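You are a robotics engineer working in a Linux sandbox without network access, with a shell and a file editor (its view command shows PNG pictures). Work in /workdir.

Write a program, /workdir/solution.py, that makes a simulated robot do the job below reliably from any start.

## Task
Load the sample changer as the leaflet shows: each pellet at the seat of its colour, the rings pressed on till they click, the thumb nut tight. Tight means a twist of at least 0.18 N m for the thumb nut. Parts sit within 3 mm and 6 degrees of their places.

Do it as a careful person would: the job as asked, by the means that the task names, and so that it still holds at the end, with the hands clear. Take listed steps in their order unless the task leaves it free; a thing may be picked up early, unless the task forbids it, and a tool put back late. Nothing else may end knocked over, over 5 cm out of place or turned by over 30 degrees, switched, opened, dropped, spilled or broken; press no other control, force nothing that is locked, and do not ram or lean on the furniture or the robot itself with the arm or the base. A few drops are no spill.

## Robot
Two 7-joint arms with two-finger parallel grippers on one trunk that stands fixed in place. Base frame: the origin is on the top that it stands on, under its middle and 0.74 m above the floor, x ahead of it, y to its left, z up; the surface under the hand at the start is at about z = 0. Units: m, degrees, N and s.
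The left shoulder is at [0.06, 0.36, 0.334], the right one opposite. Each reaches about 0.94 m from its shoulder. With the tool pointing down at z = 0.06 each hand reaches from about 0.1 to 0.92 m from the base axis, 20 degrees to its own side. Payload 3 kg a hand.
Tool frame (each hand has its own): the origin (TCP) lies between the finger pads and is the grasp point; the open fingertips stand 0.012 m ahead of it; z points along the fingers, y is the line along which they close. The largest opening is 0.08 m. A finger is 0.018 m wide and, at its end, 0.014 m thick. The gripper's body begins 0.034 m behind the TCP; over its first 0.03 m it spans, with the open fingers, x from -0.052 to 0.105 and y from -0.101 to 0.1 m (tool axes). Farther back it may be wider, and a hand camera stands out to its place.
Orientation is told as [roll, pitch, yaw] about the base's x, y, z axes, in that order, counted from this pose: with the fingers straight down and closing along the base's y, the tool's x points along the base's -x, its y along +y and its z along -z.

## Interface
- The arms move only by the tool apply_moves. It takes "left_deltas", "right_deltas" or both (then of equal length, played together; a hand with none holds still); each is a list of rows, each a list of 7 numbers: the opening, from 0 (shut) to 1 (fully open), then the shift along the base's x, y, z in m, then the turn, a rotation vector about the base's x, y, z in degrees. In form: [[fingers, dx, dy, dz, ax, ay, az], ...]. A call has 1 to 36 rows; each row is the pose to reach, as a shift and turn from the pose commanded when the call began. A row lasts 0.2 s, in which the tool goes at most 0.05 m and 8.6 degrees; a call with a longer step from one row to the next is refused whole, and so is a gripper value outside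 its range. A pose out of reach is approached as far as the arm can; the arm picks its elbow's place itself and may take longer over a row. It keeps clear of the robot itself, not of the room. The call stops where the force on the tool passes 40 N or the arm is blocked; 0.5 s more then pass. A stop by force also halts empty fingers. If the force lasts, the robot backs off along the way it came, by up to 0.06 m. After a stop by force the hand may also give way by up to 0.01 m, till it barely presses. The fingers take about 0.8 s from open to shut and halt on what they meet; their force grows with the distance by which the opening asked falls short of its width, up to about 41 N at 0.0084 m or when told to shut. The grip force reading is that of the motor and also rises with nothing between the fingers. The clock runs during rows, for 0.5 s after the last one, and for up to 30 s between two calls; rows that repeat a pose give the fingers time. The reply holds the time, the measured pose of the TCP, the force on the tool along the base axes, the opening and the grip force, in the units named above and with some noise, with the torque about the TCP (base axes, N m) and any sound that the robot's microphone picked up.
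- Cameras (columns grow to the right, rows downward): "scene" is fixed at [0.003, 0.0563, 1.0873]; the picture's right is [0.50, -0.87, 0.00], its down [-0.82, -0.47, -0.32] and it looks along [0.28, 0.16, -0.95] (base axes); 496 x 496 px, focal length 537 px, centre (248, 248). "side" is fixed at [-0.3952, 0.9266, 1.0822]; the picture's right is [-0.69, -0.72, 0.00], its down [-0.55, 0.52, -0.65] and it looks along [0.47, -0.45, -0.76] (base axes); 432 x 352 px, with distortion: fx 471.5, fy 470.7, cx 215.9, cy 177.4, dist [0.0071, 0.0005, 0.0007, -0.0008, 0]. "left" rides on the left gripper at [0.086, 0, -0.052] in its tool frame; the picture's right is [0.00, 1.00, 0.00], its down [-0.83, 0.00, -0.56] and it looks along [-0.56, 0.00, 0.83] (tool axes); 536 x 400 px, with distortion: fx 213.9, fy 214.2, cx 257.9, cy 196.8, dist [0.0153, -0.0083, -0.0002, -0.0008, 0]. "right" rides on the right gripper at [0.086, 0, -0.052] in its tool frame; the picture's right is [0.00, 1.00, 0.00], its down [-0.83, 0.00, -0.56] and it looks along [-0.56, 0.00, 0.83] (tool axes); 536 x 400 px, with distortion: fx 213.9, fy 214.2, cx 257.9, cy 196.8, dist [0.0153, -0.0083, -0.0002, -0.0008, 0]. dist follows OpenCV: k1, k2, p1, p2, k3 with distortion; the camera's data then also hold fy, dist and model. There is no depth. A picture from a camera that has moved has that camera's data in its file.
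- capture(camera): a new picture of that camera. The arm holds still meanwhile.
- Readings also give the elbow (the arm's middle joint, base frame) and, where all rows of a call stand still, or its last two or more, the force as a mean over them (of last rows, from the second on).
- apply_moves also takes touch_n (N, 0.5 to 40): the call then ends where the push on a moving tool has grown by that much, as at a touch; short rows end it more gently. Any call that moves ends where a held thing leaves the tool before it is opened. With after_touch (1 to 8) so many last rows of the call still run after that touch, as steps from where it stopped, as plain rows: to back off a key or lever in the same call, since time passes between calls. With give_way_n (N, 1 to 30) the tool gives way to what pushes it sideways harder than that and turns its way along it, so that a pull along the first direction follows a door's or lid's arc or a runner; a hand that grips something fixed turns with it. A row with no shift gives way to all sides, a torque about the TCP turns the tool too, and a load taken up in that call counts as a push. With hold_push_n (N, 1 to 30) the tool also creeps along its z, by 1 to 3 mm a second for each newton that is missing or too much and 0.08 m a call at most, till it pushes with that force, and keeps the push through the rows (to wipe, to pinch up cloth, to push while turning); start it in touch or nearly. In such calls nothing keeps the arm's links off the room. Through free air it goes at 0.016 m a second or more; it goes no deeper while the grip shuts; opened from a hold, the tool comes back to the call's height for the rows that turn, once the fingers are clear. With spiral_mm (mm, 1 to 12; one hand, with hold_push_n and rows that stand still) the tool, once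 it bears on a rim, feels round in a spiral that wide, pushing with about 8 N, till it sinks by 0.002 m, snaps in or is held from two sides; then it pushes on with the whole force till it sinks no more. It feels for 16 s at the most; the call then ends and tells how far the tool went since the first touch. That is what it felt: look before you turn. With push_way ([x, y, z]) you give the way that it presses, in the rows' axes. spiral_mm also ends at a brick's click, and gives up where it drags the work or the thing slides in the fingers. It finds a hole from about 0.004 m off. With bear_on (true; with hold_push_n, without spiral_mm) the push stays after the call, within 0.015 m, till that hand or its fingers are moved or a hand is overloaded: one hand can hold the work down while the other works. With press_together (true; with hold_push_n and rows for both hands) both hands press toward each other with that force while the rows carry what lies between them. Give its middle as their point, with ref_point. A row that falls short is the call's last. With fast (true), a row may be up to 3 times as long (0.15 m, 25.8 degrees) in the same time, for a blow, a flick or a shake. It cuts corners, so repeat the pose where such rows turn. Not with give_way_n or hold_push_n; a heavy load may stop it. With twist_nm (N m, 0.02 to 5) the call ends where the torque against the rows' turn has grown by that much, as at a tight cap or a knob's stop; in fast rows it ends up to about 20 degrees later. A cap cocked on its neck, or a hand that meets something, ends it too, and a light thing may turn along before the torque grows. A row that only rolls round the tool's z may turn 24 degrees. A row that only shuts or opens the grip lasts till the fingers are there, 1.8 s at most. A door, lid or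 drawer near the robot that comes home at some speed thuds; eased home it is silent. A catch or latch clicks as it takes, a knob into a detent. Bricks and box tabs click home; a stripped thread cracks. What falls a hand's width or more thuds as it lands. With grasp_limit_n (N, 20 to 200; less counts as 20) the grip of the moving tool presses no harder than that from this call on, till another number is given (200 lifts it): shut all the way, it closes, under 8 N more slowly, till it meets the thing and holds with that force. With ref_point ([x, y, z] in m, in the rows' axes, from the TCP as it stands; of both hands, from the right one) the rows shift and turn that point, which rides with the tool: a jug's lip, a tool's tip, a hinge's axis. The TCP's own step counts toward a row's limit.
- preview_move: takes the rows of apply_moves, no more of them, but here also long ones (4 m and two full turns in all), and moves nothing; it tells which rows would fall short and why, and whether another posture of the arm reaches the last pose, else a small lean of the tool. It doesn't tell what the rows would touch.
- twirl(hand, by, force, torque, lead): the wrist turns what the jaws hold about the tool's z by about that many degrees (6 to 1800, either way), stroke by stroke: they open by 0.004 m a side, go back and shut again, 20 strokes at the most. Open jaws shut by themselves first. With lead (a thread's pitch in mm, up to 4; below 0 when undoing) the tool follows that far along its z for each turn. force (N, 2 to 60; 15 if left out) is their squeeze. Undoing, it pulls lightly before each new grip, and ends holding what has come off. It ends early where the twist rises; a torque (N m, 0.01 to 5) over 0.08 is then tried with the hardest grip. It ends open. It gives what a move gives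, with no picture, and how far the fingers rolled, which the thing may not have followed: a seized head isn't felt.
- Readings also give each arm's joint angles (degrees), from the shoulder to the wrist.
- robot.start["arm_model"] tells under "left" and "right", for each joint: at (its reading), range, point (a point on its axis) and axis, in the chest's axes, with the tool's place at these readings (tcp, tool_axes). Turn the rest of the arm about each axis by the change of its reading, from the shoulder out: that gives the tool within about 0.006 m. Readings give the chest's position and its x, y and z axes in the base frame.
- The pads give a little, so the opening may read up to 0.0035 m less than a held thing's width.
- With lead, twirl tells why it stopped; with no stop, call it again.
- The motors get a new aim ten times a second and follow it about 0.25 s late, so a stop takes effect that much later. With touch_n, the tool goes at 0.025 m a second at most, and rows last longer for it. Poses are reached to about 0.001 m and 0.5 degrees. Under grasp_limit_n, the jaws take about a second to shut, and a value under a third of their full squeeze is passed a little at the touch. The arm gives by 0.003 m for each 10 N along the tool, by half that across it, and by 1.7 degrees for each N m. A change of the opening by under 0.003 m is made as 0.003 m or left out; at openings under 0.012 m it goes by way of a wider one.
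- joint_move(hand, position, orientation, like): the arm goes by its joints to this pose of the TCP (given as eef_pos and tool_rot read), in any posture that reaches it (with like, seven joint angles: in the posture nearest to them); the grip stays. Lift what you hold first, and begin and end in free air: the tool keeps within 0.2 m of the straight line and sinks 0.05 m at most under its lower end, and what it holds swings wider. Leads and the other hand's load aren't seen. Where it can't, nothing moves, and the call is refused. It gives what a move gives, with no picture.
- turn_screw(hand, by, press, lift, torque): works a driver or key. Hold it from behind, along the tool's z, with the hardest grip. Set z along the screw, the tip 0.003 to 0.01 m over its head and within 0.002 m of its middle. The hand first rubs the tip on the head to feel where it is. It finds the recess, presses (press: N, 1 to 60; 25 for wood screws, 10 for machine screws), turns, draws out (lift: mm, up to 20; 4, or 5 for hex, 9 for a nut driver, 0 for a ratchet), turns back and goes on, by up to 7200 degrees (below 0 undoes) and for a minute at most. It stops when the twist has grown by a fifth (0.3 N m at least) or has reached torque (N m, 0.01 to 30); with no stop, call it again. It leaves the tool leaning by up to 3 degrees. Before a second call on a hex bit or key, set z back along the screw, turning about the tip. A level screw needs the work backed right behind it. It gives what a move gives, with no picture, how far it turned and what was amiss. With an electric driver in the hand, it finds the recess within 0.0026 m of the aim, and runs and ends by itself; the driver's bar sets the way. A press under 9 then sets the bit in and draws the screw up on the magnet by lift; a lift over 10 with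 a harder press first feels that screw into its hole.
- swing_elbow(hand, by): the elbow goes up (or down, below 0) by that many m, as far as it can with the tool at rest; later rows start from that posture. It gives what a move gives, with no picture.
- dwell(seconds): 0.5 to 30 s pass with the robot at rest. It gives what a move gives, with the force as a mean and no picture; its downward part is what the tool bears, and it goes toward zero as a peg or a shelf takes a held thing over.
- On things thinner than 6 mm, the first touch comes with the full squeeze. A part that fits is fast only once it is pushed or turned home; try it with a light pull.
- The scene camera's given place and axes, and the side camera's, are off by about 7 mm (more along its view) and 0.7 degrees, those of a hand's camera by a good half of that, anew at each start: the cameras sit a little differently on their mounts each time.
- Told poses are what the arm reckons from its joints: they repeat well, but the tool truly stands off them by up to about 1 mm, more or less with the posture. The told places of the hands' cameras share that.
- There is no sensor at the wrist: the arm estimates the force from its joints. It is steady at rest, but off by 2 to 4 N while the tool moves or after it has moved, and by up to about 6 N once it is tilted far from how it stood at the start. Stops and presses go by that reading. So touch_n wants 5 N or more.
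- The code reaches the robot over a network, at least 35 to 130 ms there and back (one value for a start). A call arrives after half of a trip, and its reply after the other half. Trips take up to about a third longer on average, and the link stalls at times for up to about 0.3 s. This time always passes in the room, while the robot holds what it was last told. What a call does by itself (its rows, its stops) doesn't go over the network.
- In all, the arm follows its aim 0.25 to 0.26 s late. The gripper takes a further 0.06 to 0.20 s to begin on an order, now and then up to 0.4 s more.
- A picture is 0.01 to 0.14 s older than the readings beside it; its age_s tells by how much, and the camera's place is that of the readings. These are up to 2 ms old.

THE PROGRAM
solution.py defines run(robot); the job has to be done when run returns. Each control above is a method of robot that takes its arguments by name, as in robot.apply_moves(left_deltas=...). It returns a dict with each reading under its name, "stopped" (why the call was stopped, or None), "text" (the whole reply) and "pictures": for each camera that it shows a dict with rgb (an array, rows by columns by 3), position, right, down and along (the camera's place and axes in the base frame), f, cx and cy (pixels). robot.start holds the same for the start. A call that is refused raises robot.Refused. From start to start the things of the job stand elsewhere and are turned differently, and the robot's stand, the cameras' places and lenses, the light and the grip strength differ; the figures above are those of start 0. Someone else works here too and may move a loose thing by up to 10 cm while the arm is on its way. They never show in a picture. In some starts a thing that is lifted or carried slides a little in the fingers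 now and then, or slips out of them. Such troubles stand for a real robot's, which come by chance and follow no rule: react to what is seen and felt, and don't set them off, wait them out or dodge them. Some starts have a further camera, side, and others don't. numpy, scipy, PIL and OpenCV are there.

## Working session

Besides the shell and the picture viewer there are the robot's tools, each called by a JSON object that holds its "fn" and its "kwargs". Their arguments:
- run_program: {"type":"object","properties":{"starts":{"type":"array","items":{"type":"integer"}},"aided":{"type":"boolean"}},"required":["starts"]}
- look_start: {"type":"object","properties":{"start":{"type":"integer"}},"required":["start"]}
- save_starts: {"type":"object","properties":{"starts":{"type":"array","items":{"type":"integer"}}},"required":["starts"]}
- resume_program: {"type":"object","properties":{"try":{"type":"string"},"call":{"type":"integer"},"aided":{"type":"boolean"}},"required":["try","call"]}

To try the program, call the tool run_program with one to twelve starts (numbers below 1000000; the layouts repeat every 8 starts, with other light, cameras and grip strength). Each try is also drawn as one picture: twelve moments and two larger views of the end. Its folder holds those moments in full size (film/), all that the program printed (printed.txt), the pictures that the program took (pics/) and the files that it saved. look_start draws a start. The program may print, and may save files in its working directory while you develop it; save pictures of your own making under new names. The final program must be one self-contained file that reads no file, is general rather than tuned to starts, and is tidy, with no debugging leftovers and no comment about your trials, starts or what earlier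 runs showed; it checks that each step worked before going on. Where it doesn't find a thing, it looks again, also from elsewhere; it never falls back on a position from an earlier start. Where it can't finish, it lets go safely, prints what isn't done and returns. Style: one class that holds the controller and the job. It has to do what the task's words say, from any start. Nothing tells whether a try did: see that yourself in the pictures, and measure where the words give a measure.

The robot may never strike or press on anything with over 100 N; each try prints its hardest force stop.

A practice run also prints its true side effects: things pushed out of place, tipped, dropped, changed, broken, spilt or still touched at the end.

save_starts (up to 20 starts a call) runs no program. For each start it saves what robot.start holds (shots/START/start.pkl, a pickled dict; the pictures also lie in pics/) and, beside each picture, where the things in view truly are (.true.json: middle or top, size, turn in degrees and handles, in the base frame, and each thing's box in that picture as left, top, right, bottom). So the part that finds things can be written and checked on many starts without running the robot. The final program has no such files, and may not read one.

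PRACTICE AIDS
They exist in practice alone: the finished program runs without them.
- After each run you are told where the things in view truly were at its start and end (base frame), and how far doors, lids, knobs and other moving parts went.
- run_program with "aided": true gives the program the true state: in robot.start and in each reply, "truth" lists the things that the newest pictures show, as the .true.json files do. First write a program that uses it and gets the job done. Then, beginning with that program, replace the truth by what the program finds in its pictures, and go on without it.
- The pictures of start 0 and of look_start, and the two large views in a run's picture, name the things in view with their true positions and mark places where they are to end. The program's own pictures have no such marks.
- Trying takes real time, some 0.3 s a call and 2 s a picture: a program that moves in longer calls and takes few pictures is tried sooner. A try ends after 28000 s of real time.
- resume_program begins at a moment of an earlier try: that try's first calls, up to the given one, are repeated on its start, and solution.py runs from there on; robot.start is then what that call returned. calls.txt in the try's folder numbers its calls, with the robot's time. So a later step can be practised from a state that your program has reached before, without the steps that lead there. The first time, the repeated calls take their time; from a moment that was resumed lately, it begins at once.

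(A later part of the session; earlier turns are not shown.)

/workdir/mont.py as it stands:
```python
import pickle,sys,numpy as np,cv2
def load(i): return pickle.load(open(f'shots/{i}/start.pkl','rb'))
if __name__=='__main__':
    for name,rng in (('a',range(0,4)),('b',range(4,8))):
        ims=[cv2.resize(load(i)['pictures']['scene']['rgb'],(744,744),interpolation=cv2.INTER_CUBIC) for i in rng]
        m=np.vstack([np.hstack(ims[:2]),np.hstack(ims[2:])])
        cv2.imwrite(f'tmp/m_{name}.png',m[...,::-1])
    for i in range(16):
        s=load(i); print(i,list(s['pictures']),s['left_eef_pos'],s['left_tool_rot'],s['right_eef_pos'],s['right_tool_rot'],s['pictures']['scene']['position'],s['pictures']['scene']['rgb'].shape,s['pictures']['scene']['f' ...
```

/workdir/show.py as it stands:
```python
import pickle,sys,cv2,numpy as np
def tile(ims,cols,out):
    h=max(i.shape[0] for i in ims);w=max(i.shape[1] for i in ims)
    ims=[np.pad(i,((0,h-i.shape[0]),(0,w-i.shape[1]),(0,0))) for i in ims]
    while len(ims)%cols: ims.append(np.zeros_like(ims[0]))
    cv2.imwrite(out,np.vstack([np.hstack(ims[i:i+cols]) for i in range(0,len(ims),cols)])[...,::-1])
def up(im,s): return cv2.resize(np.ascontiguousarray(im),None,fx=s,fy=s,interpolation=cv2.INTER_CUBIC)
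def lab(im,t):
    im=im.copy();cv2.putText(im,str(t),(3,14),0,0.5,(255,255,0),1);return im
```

View /workdir/tmp/b.png

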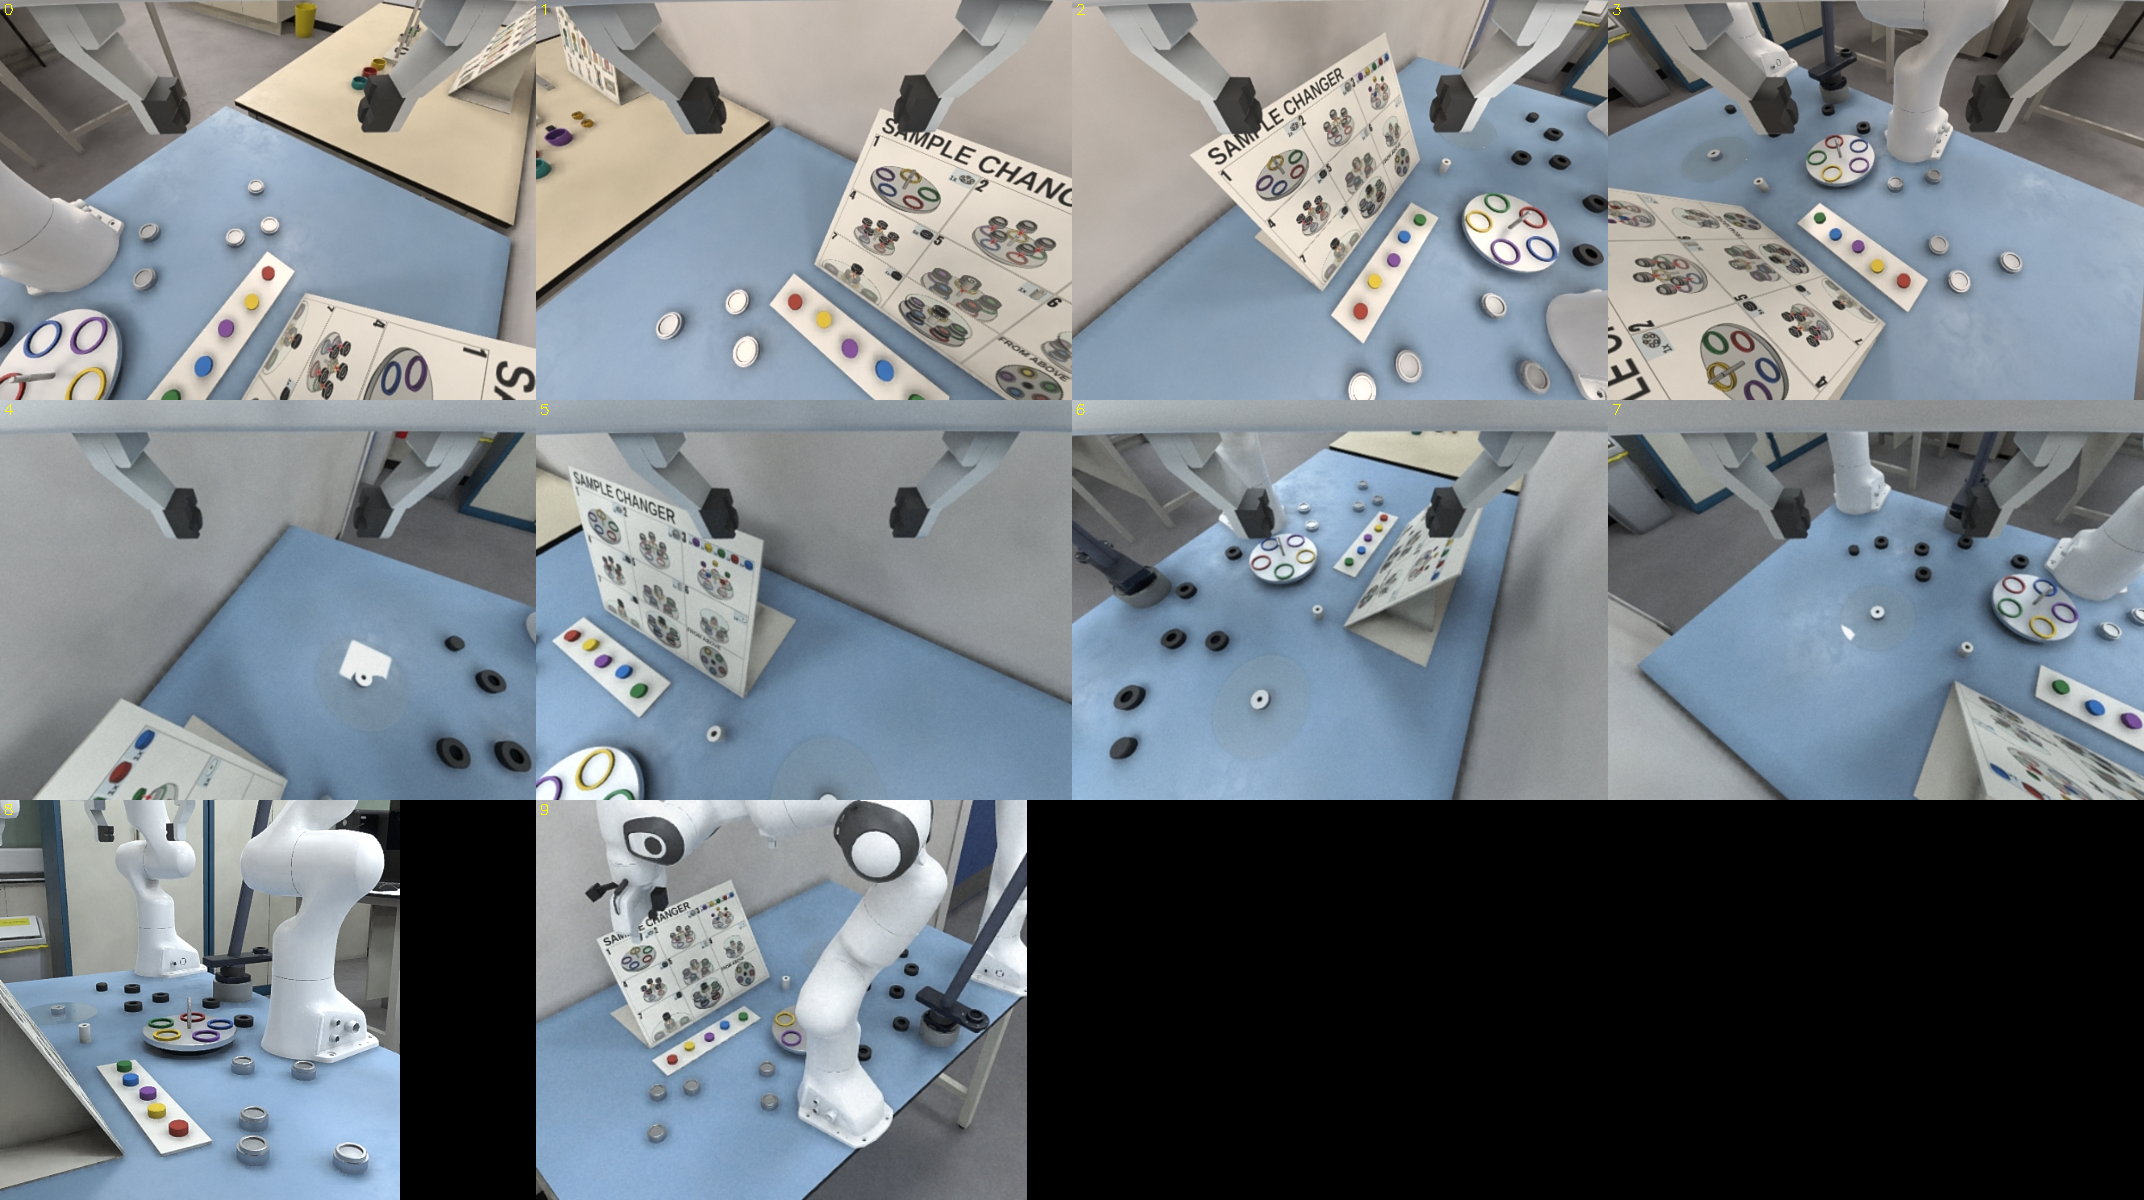

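View /workdir/tmp/a.png

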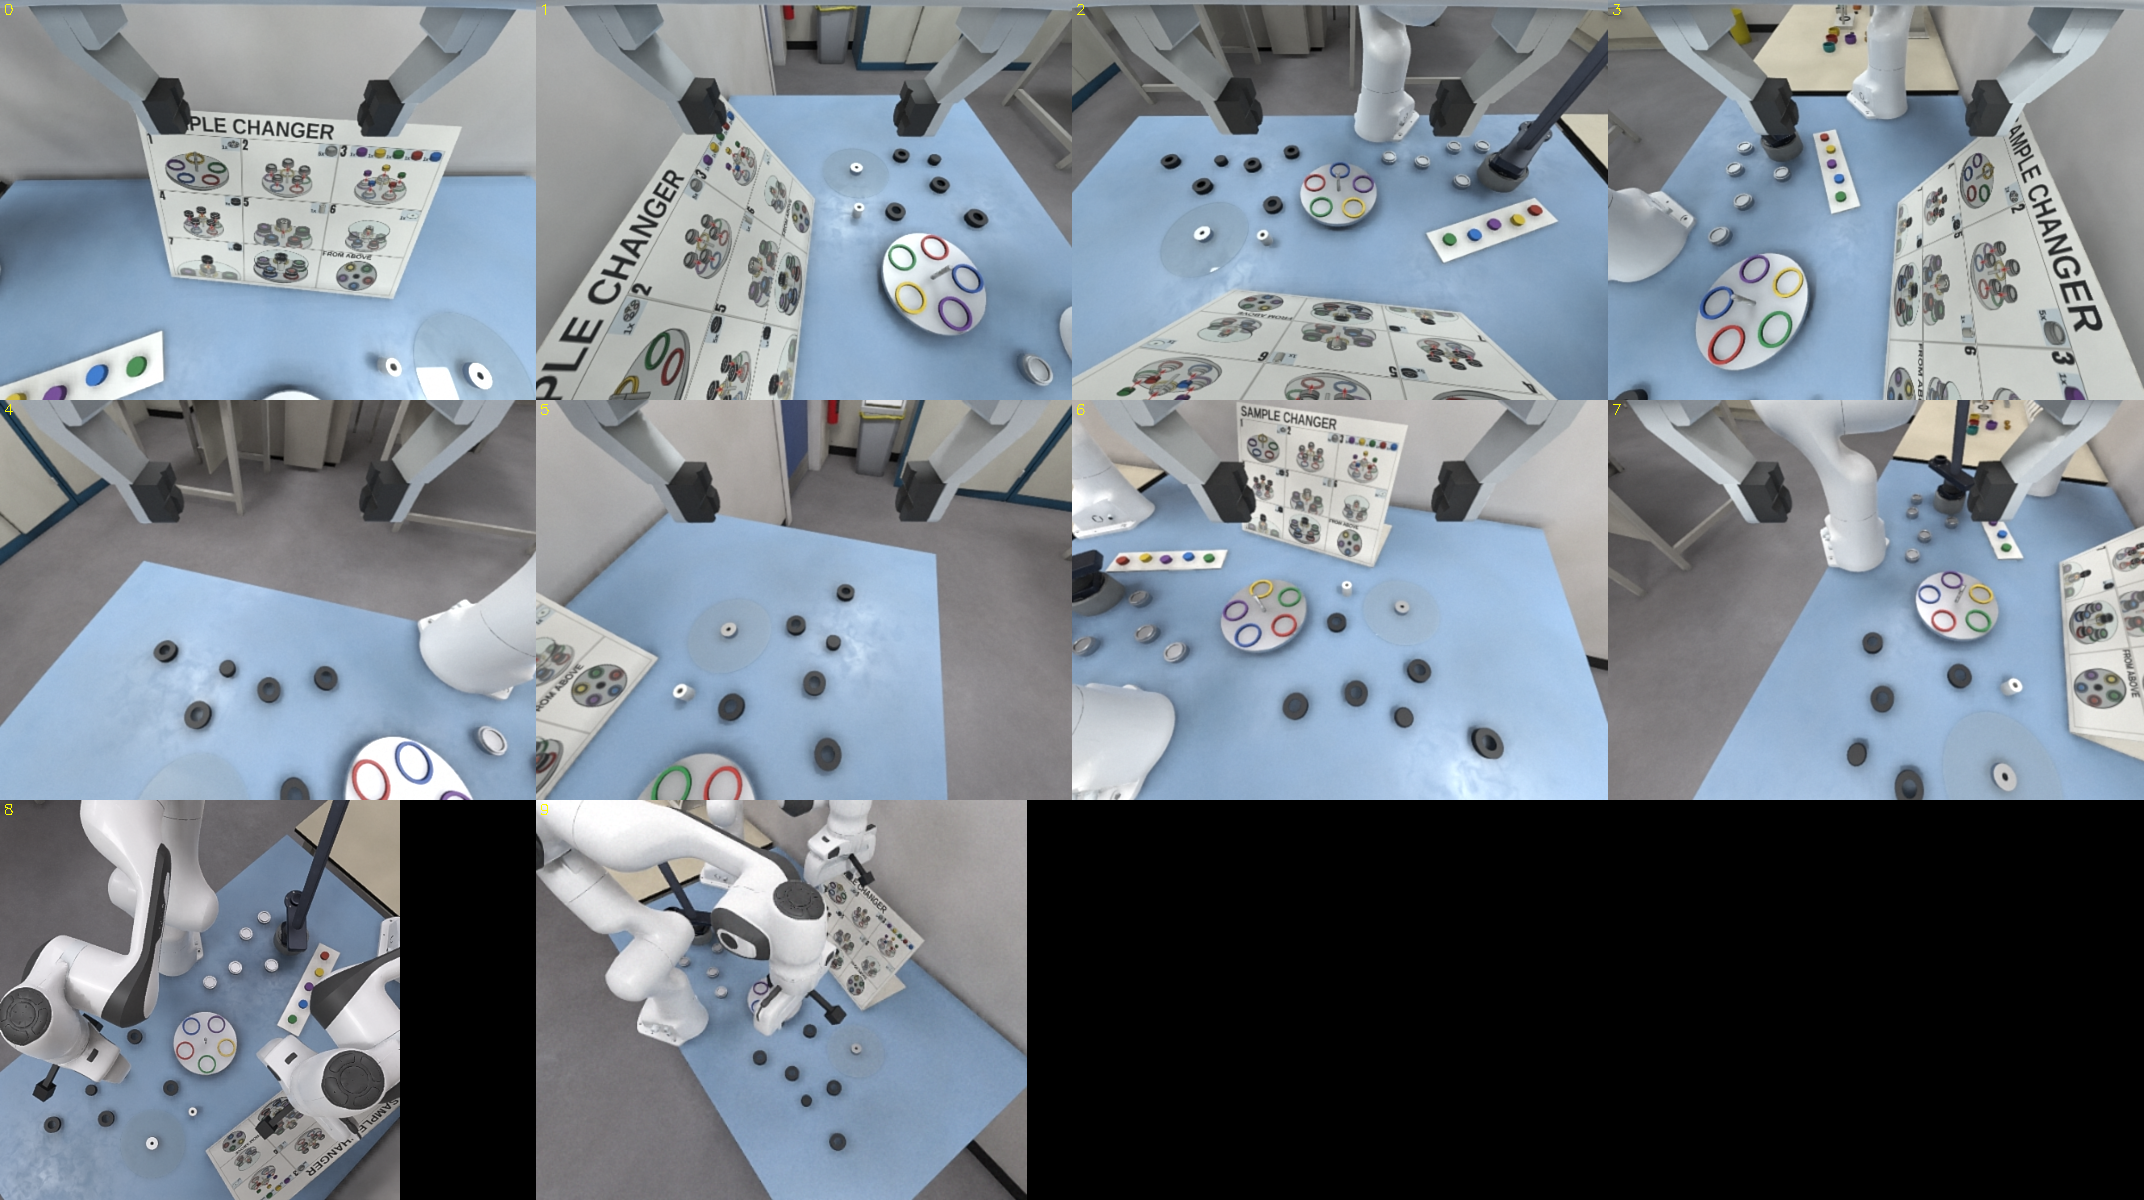

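```bash
cd /workdir; python - <<'E'
import pickle,numpy as np
from mont import load
L=pickle.load(open('runs/009_start2/log.pkl','rb'))
l=L[1];print({k:v for k,v in l['pic'].items() if k!='rgb'});print({k:v for k,v in l['state'].items() if k.startswith('left') or not k.startswith('right')})
s=load(2);print([k for k in s]);print({k:v for k,v in s['pictures']['side'].items() if k!='rgb'});print({k:v for k,v in s['pictures']['scene'].items() if k!='rgb'});print(s['arm_model']['right']['range'],s['arm_model']['left']['range'])
for i in range(8): 
    print(i,[ (load(j)['left_eef_pos'].round(2).tolist(),load(j)['right_eef_pos'].round(2).tolist()) for j in (i,i+8,i+16)])
E
```

```text
{'position': array([0.3191, 0.4617, 0.4327]), 'right': array([-0.5787,  0.8156, -0.0032]), 'down': array([0.6732, 0.4799, 0.5625]), 'along': array([ 0.4603,  0.3234, -0.8268]), 'f': 213.9, 'cx': 257.9, 'cy': 196.8, 'fy': 214.2, 'dist': array([ 0.0153, -0.0083, -0.0002, -0.0008,  0.    ]), 'model': 'radial', 'age_s': 0.107}
{'stopped': None, 'time': 9.2, 'left_eef_pos': [0.3892, 0.5115, 0.38], 'left_tool_rot': [-0.1, 0.0, 35.4], 'left_ft_force': [0.7, -0.3, -0.8], 'left_torque': [0.33, 0.16, -0.13], 'left_gripper_width': 0.0801, 'left_grasp_force': 0.1, 'left_joint angles': [-26.0, -35.2, 1.1, 145.0, 0.8, 70.2, 10.0], 'left_elbow': [-0.042, 0.308, 0.64], 'chest position': [-0.0, -0.0001, 0.3341], 'chest axes': [[1.0, 0.0, 0.0], [0.0, 1.0, 0.0], [0.0, 0.0, 1.0]]}
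['stopped', 'text', 'time', 'left_eef_pos', 'left_tool_rot', 'left_ft_force', 'left_torque', 'left_gripper_width', 'left_grasp_force', 'left_joint angles', 'left_elbow', 'right_eef_pos', 'right_tool_rot', 'right_ft_force', 'right_torque', 'right_gripper_width', 'right_grasp_force', 'right_joint angles', 'right_elbow', 'chest position', 'chest axes', 'pictures', 'arm_model']
{'position': array([-0.558 , -0.1754,  1.069 ]), 'right': array([ 0.3918, -0.92  ,  0.    ]), 'down': array([-0.6685, -0.2847, -0.687 ]), 'along': array([ 0.6321,  0.2692, -0.7266]), 'f': 412.2, 'cx': 215.9, 'cy': 177.4, 'fy': 411.5, 'dist': array([ 0.0071,  0.0005,  0.0007, -0.0008,  0.    ]), 'model': 'radial', 'age_s': 0.108}
{'position': array([0.2833, 0.1177, 1.507 ]), 'right': array([ 0.9946, -0.1037,  0.    ]), 'down': array([-0.1029, -0.9866, -0.1268]), 'along': array([ 0.0132,  0.1262, -0.9919]), 'f': 657.0, 'cx': 248.0, 'cy': 248.0, 'age_s': 0.115}
[[-164.0, 164.0], [-99.0, 99.0], [-164.0, 164.0], [6.0, 174.0], [-164.0, 164.0], [-33.0, 179.0], [-209.0, 119.0]] [[-164.0, 164.0], [-99.0, 99.0], [-164.0, 164.0], [6.0, 174.0], [-164.0, 164.0], [-33.0, 179.0], [-209.0, 119.0]]Traceback (most recent call last):
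  File "<stdin>", line 7, in <module>
AttributeError: 'list' object has no attribute 'round'. Did you mean: 'count'?
```

```bash
cd /workdir; python - <<'E'
from off import *
L=pickle.load(open('runs/005_start2/log.pkl','rb'))
print([(i,l['tag']) for i,l in enumerate(L)])
from mont import load
for i in range(8): 
    print(i,[ (np.round(load(j)['left_eef_pos'],2).tolist(),np.round(load(j)['right_eef_pos'],2).tolist()) for j in (i,i+8,i+16)])
ims=[]
for l in L:
    t=l['tag']
    if any(t.endswith(k) for k in('over','down','high','above')):
        im=l['pic']['rgb'][::-1,::-1]
        y0=30 if not t.endswith('over') else 120
        ims.append(lab(up(im[y0:y0+170,193:363],2.2),t))
tile(ims,5,'tmp/a.png')
E
```

```text
[(0, 'cup over'), (1, 'cup down'), (2, 'cup shut'), (3, 'cup up'), (4, 'cup high'), (5, 'cup above'), (6, 'cup in'), (7, 'cup open'), (8, 'cup left'), (9, 'cup over'), (10, 'cup down'), (11, 'cup shut'), (12, 'cup up'), (13, 'cup high'), (14, 'cup above'), (15, 'cup in'), (16, 'cup open'), (17, 'cup left'), (18, 'pellet over'), (19, 'pellet down'), (20, 'pellet shut'), (21, 'pellet up'), (22, 'pellet high'), (23, 'pellet above'), (24, 'pellet in'), (25, 'pellet open'), (26, 'pellet left'), (27, 'pellet over'), (28, 'pellet down'), (29, 'pellet shut'), (30, 'pellet up'), (31, 'pellet high'), (32, 'pellet above'), (33, 'pellet in'), (34, 'pellet open'), (35, 'pellet left'), (36, 'ring over'), (37, 'ring down'), (38, 'ring shut'), (39, 'ring up'), (40, 'ring high'), (41, 'ring above'), (42, 'ring in'), (43, 'ring pressed'), (44, 'ring open'), (45, 'ring left'), (46, 'spacer over'), (47, 'spacer down'), (48, 'spacer shut'), (49, 'spacer up'), (50, 'spacer high'), (51, 'spacer above'), (52, 'spacer in'), (53, 'spacer open'), (54, 'spacer left'), (55, 'cover over'),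 (56, 'cover down'), (57, 'cover shut'), (58, 'cover up'), (59, 'cover high'), (60, 'cover above'), (61, 'cover in'), (62, 'cover open'), (63, 'cover left'), (64, 'nut over'), (65, 'nut down'), (66, 'nut shut'), (67, 'nut up'), (68, 'nut high'), (69, 'nut above'), (70, 'nut in')]
0 [([0.37, 0.57, 0.28], [0.56, 0.08, 0.36]), ([0.48, 0.51, 0.29], [0.55, 0.07, 0.27]), ([0.33, 0.5, 0.27], [0.55, 0.04, 0.3])]
1 [([0.61, -0.01, 0.3], [0.39, -0.56, 0.35]), ([0.48, -0.03, 0.32], [0.44, -0.5, 0.36]), ([0.48, -0.1, 0.36], [0.35, -0.53, 0.27])]
2 [([0.39, 0.51, 0.27], [0.55, 0.11, 0.32]), ([0.41, 0.51, 0.36], [0.56, 0.06, 0.3]), ([0.4, 0.52, 0.29], [0.59, 0.04, 0.34])]
3 [([0.42, 0.54, 0.33], [0.55, 0.09, 0.3]), ([0.42, 0.49, 0.31], [0.56, 0.05, 0.29]), ([0.46, 0.48, 0.31], [0.65, 0.0, 0.35])]
4 [([0.43, 0.52, 0.34], [0.48, 0.06, 0.27]), ([0.46, 0.49, 0.29], [0.55, 0.09, 0.35]), ([0.37, 0.56, 0.27], [0.41, 0.04, 0.25])]
5 [([0.55, -0.02, 0.32], [0.35, -0.49, 0.33]), ([0.61, -0.02, 0.33], [0.43, -0.52, 0.33]), ([0.48, -0.03, 0.29], [0.46, -0.48, 0.31])]
6 [([0.39, 0.55, 0.25], [0.54, 0.09, 0.28]), ([0.42, 0.51, 0.26], [0.53, 0.03, 0.32]), ([0.28, 0.44, 0.35], [0.48, 0.03, 0.33])]
7 [([0.42, 0.54, 0.36], [0.57, 0.05, 0.33]), ([0.45, 0.5, 0.32], [0.55, 0.1, 0.35]), ([0.38, 0.55, 0.26], [0.53, 0.04, 0.34])]
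```

View /workdir/tmp/a.png

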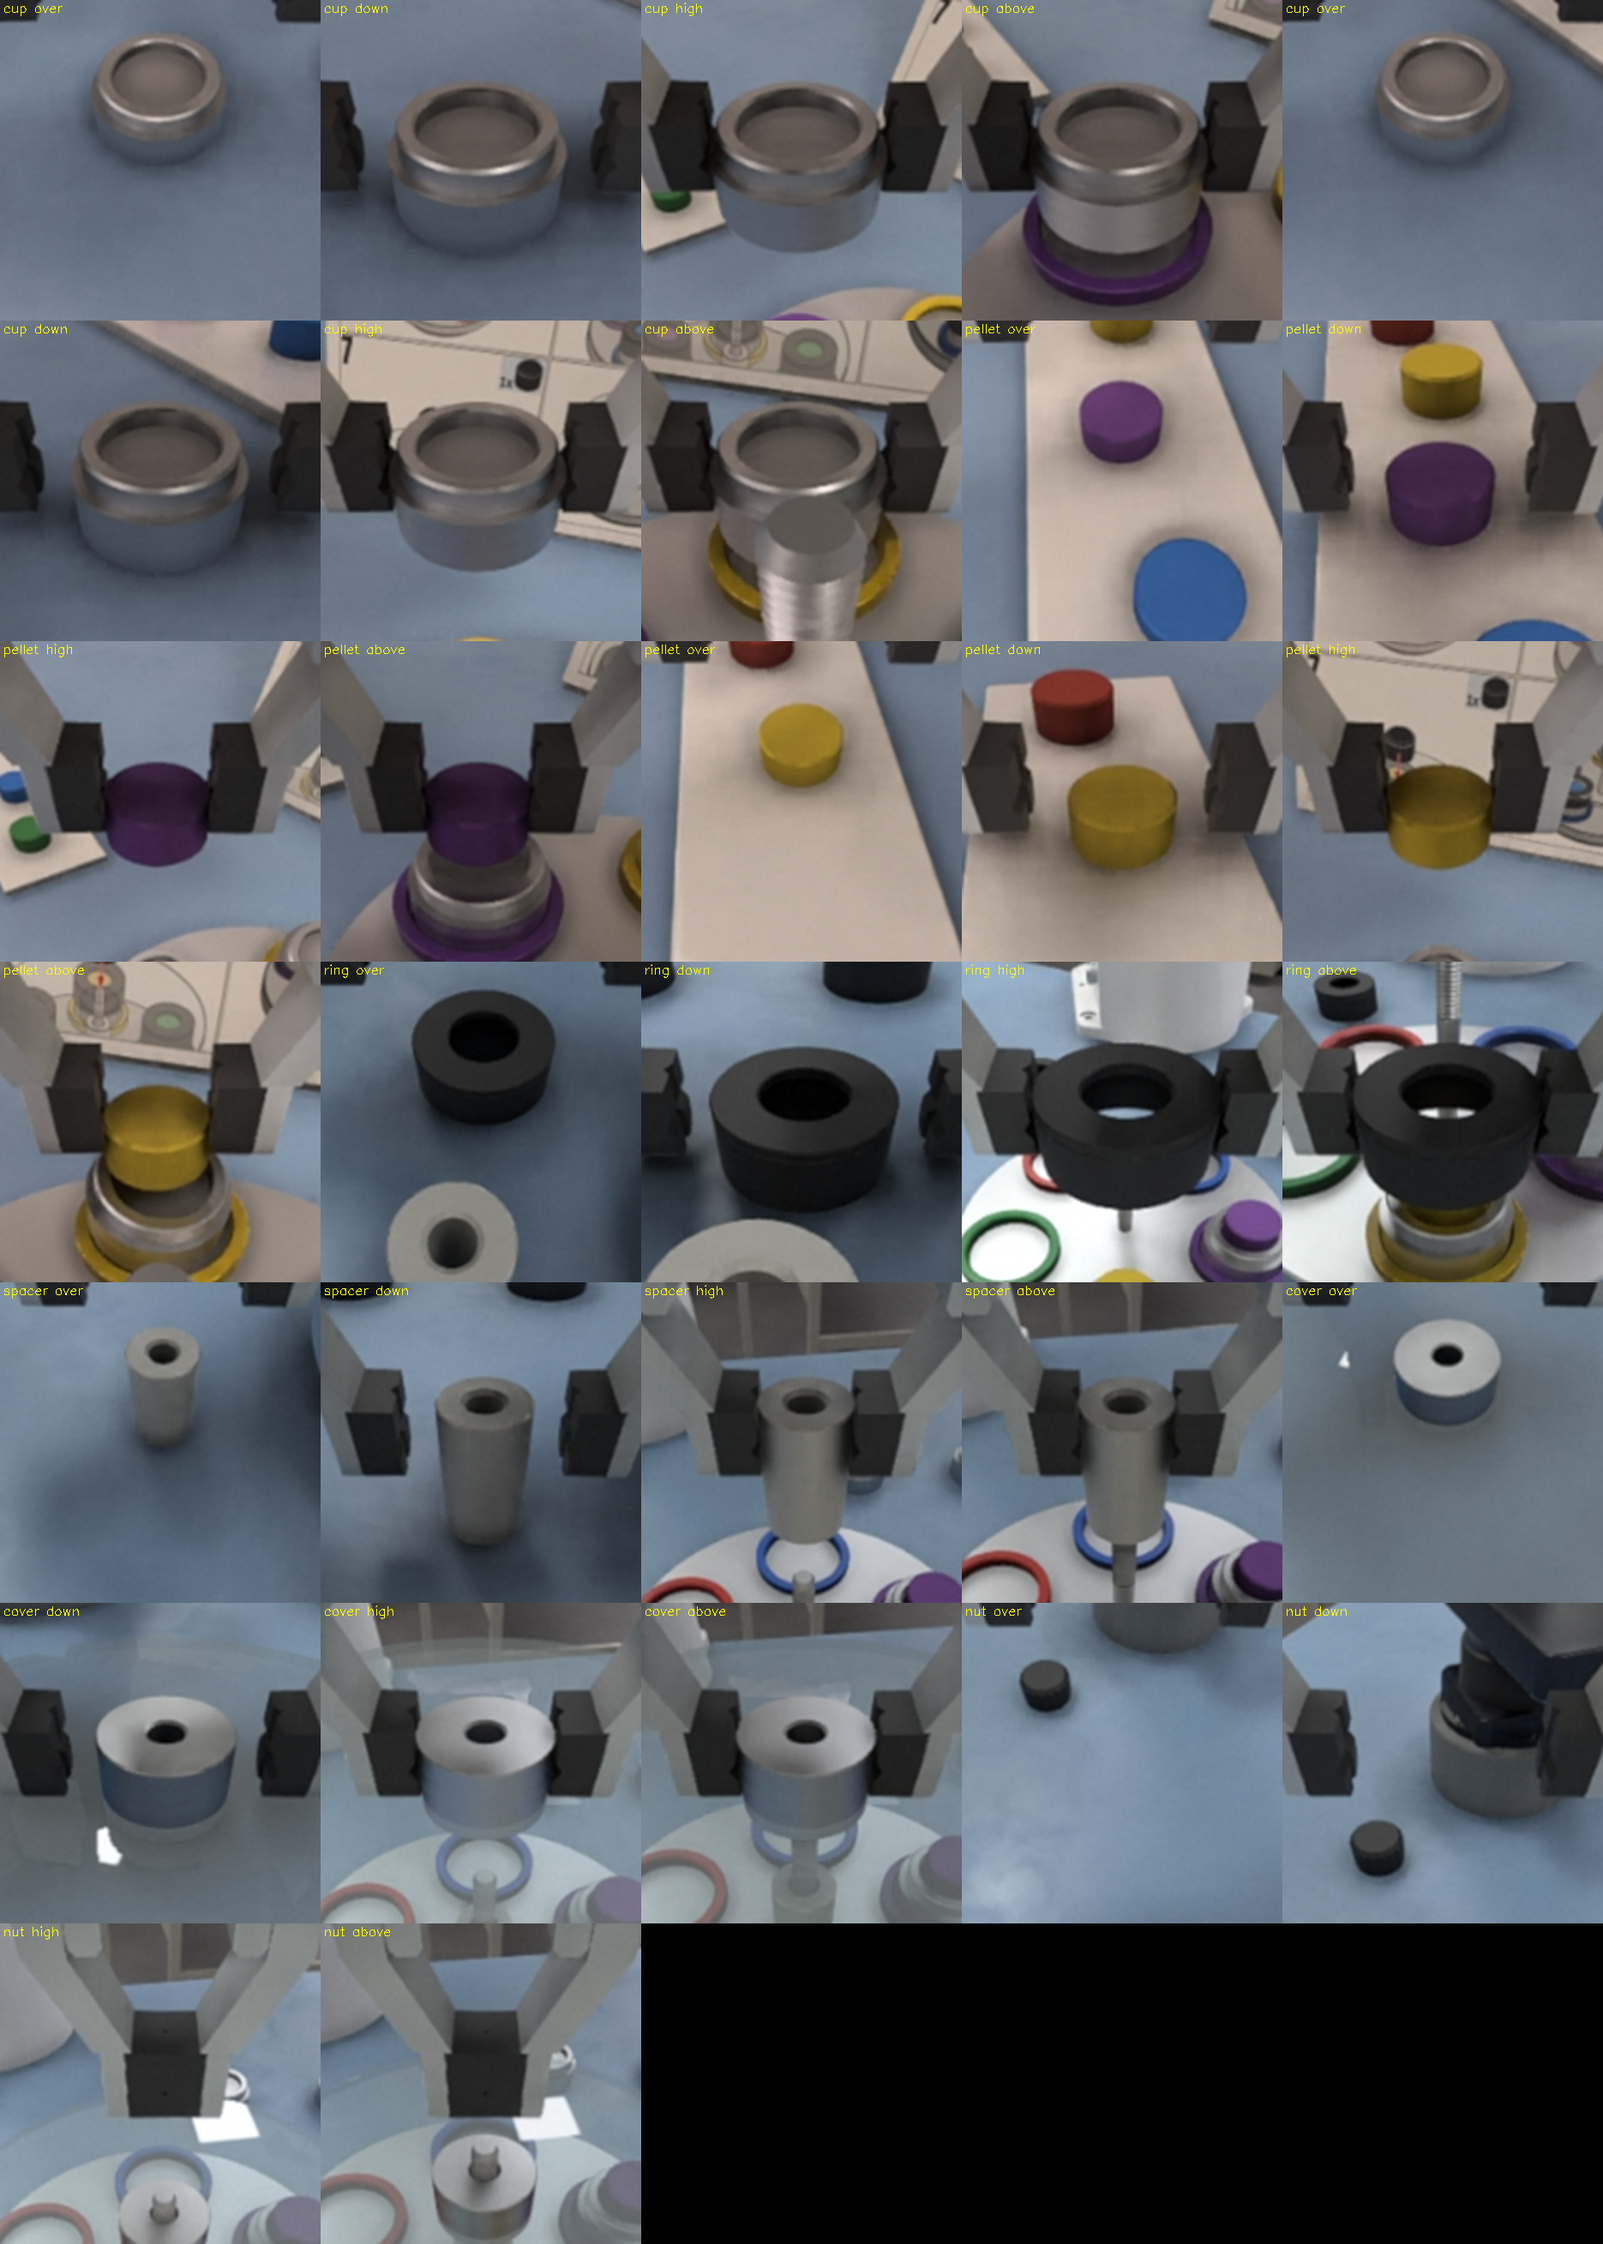

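```bash
cd /workdir; cat > hist.py <<'E'
from off import *
from mont import load
import glob
rows=[]
def H(pic,name):
    f=cv2.GaussianBlur(pic['rgb'].astype(np.float32),(0,0),1.5)+4
    t=np.log(f[...,2]/f[...,0])
    if name[0] in 'lr': t=t[:260]
    h=np.histogram(t,120,(-.4,.8))[0];h=np.sqrt(h/h.max())
    return h
im=[]
for i in range(56):
    s=load(i);im.append(np.concatenate([H(s['pictures'][c],c) for c in('left','right','scene','side')]))
im=np.array(im);im=cv2.resize((im*255).astype(np.uint8),None,fx=3,fy=10,interpolation=0);im=cv2.applyColorMap(im,cv2.COLORMAP_VIRIDIS)
for k in range(4):
    for v,c in((0,(0,0,255)),(.2,(255,255,255)),(-.4,(0,0,0))): x=int((k*120+(v+.4)*100)*3);cv2.line(im,(x,0),(x,600),c,1)
cv2.imwrite('tmp/a.png',im)
E
python hist.py
```

```text
(no output)
```

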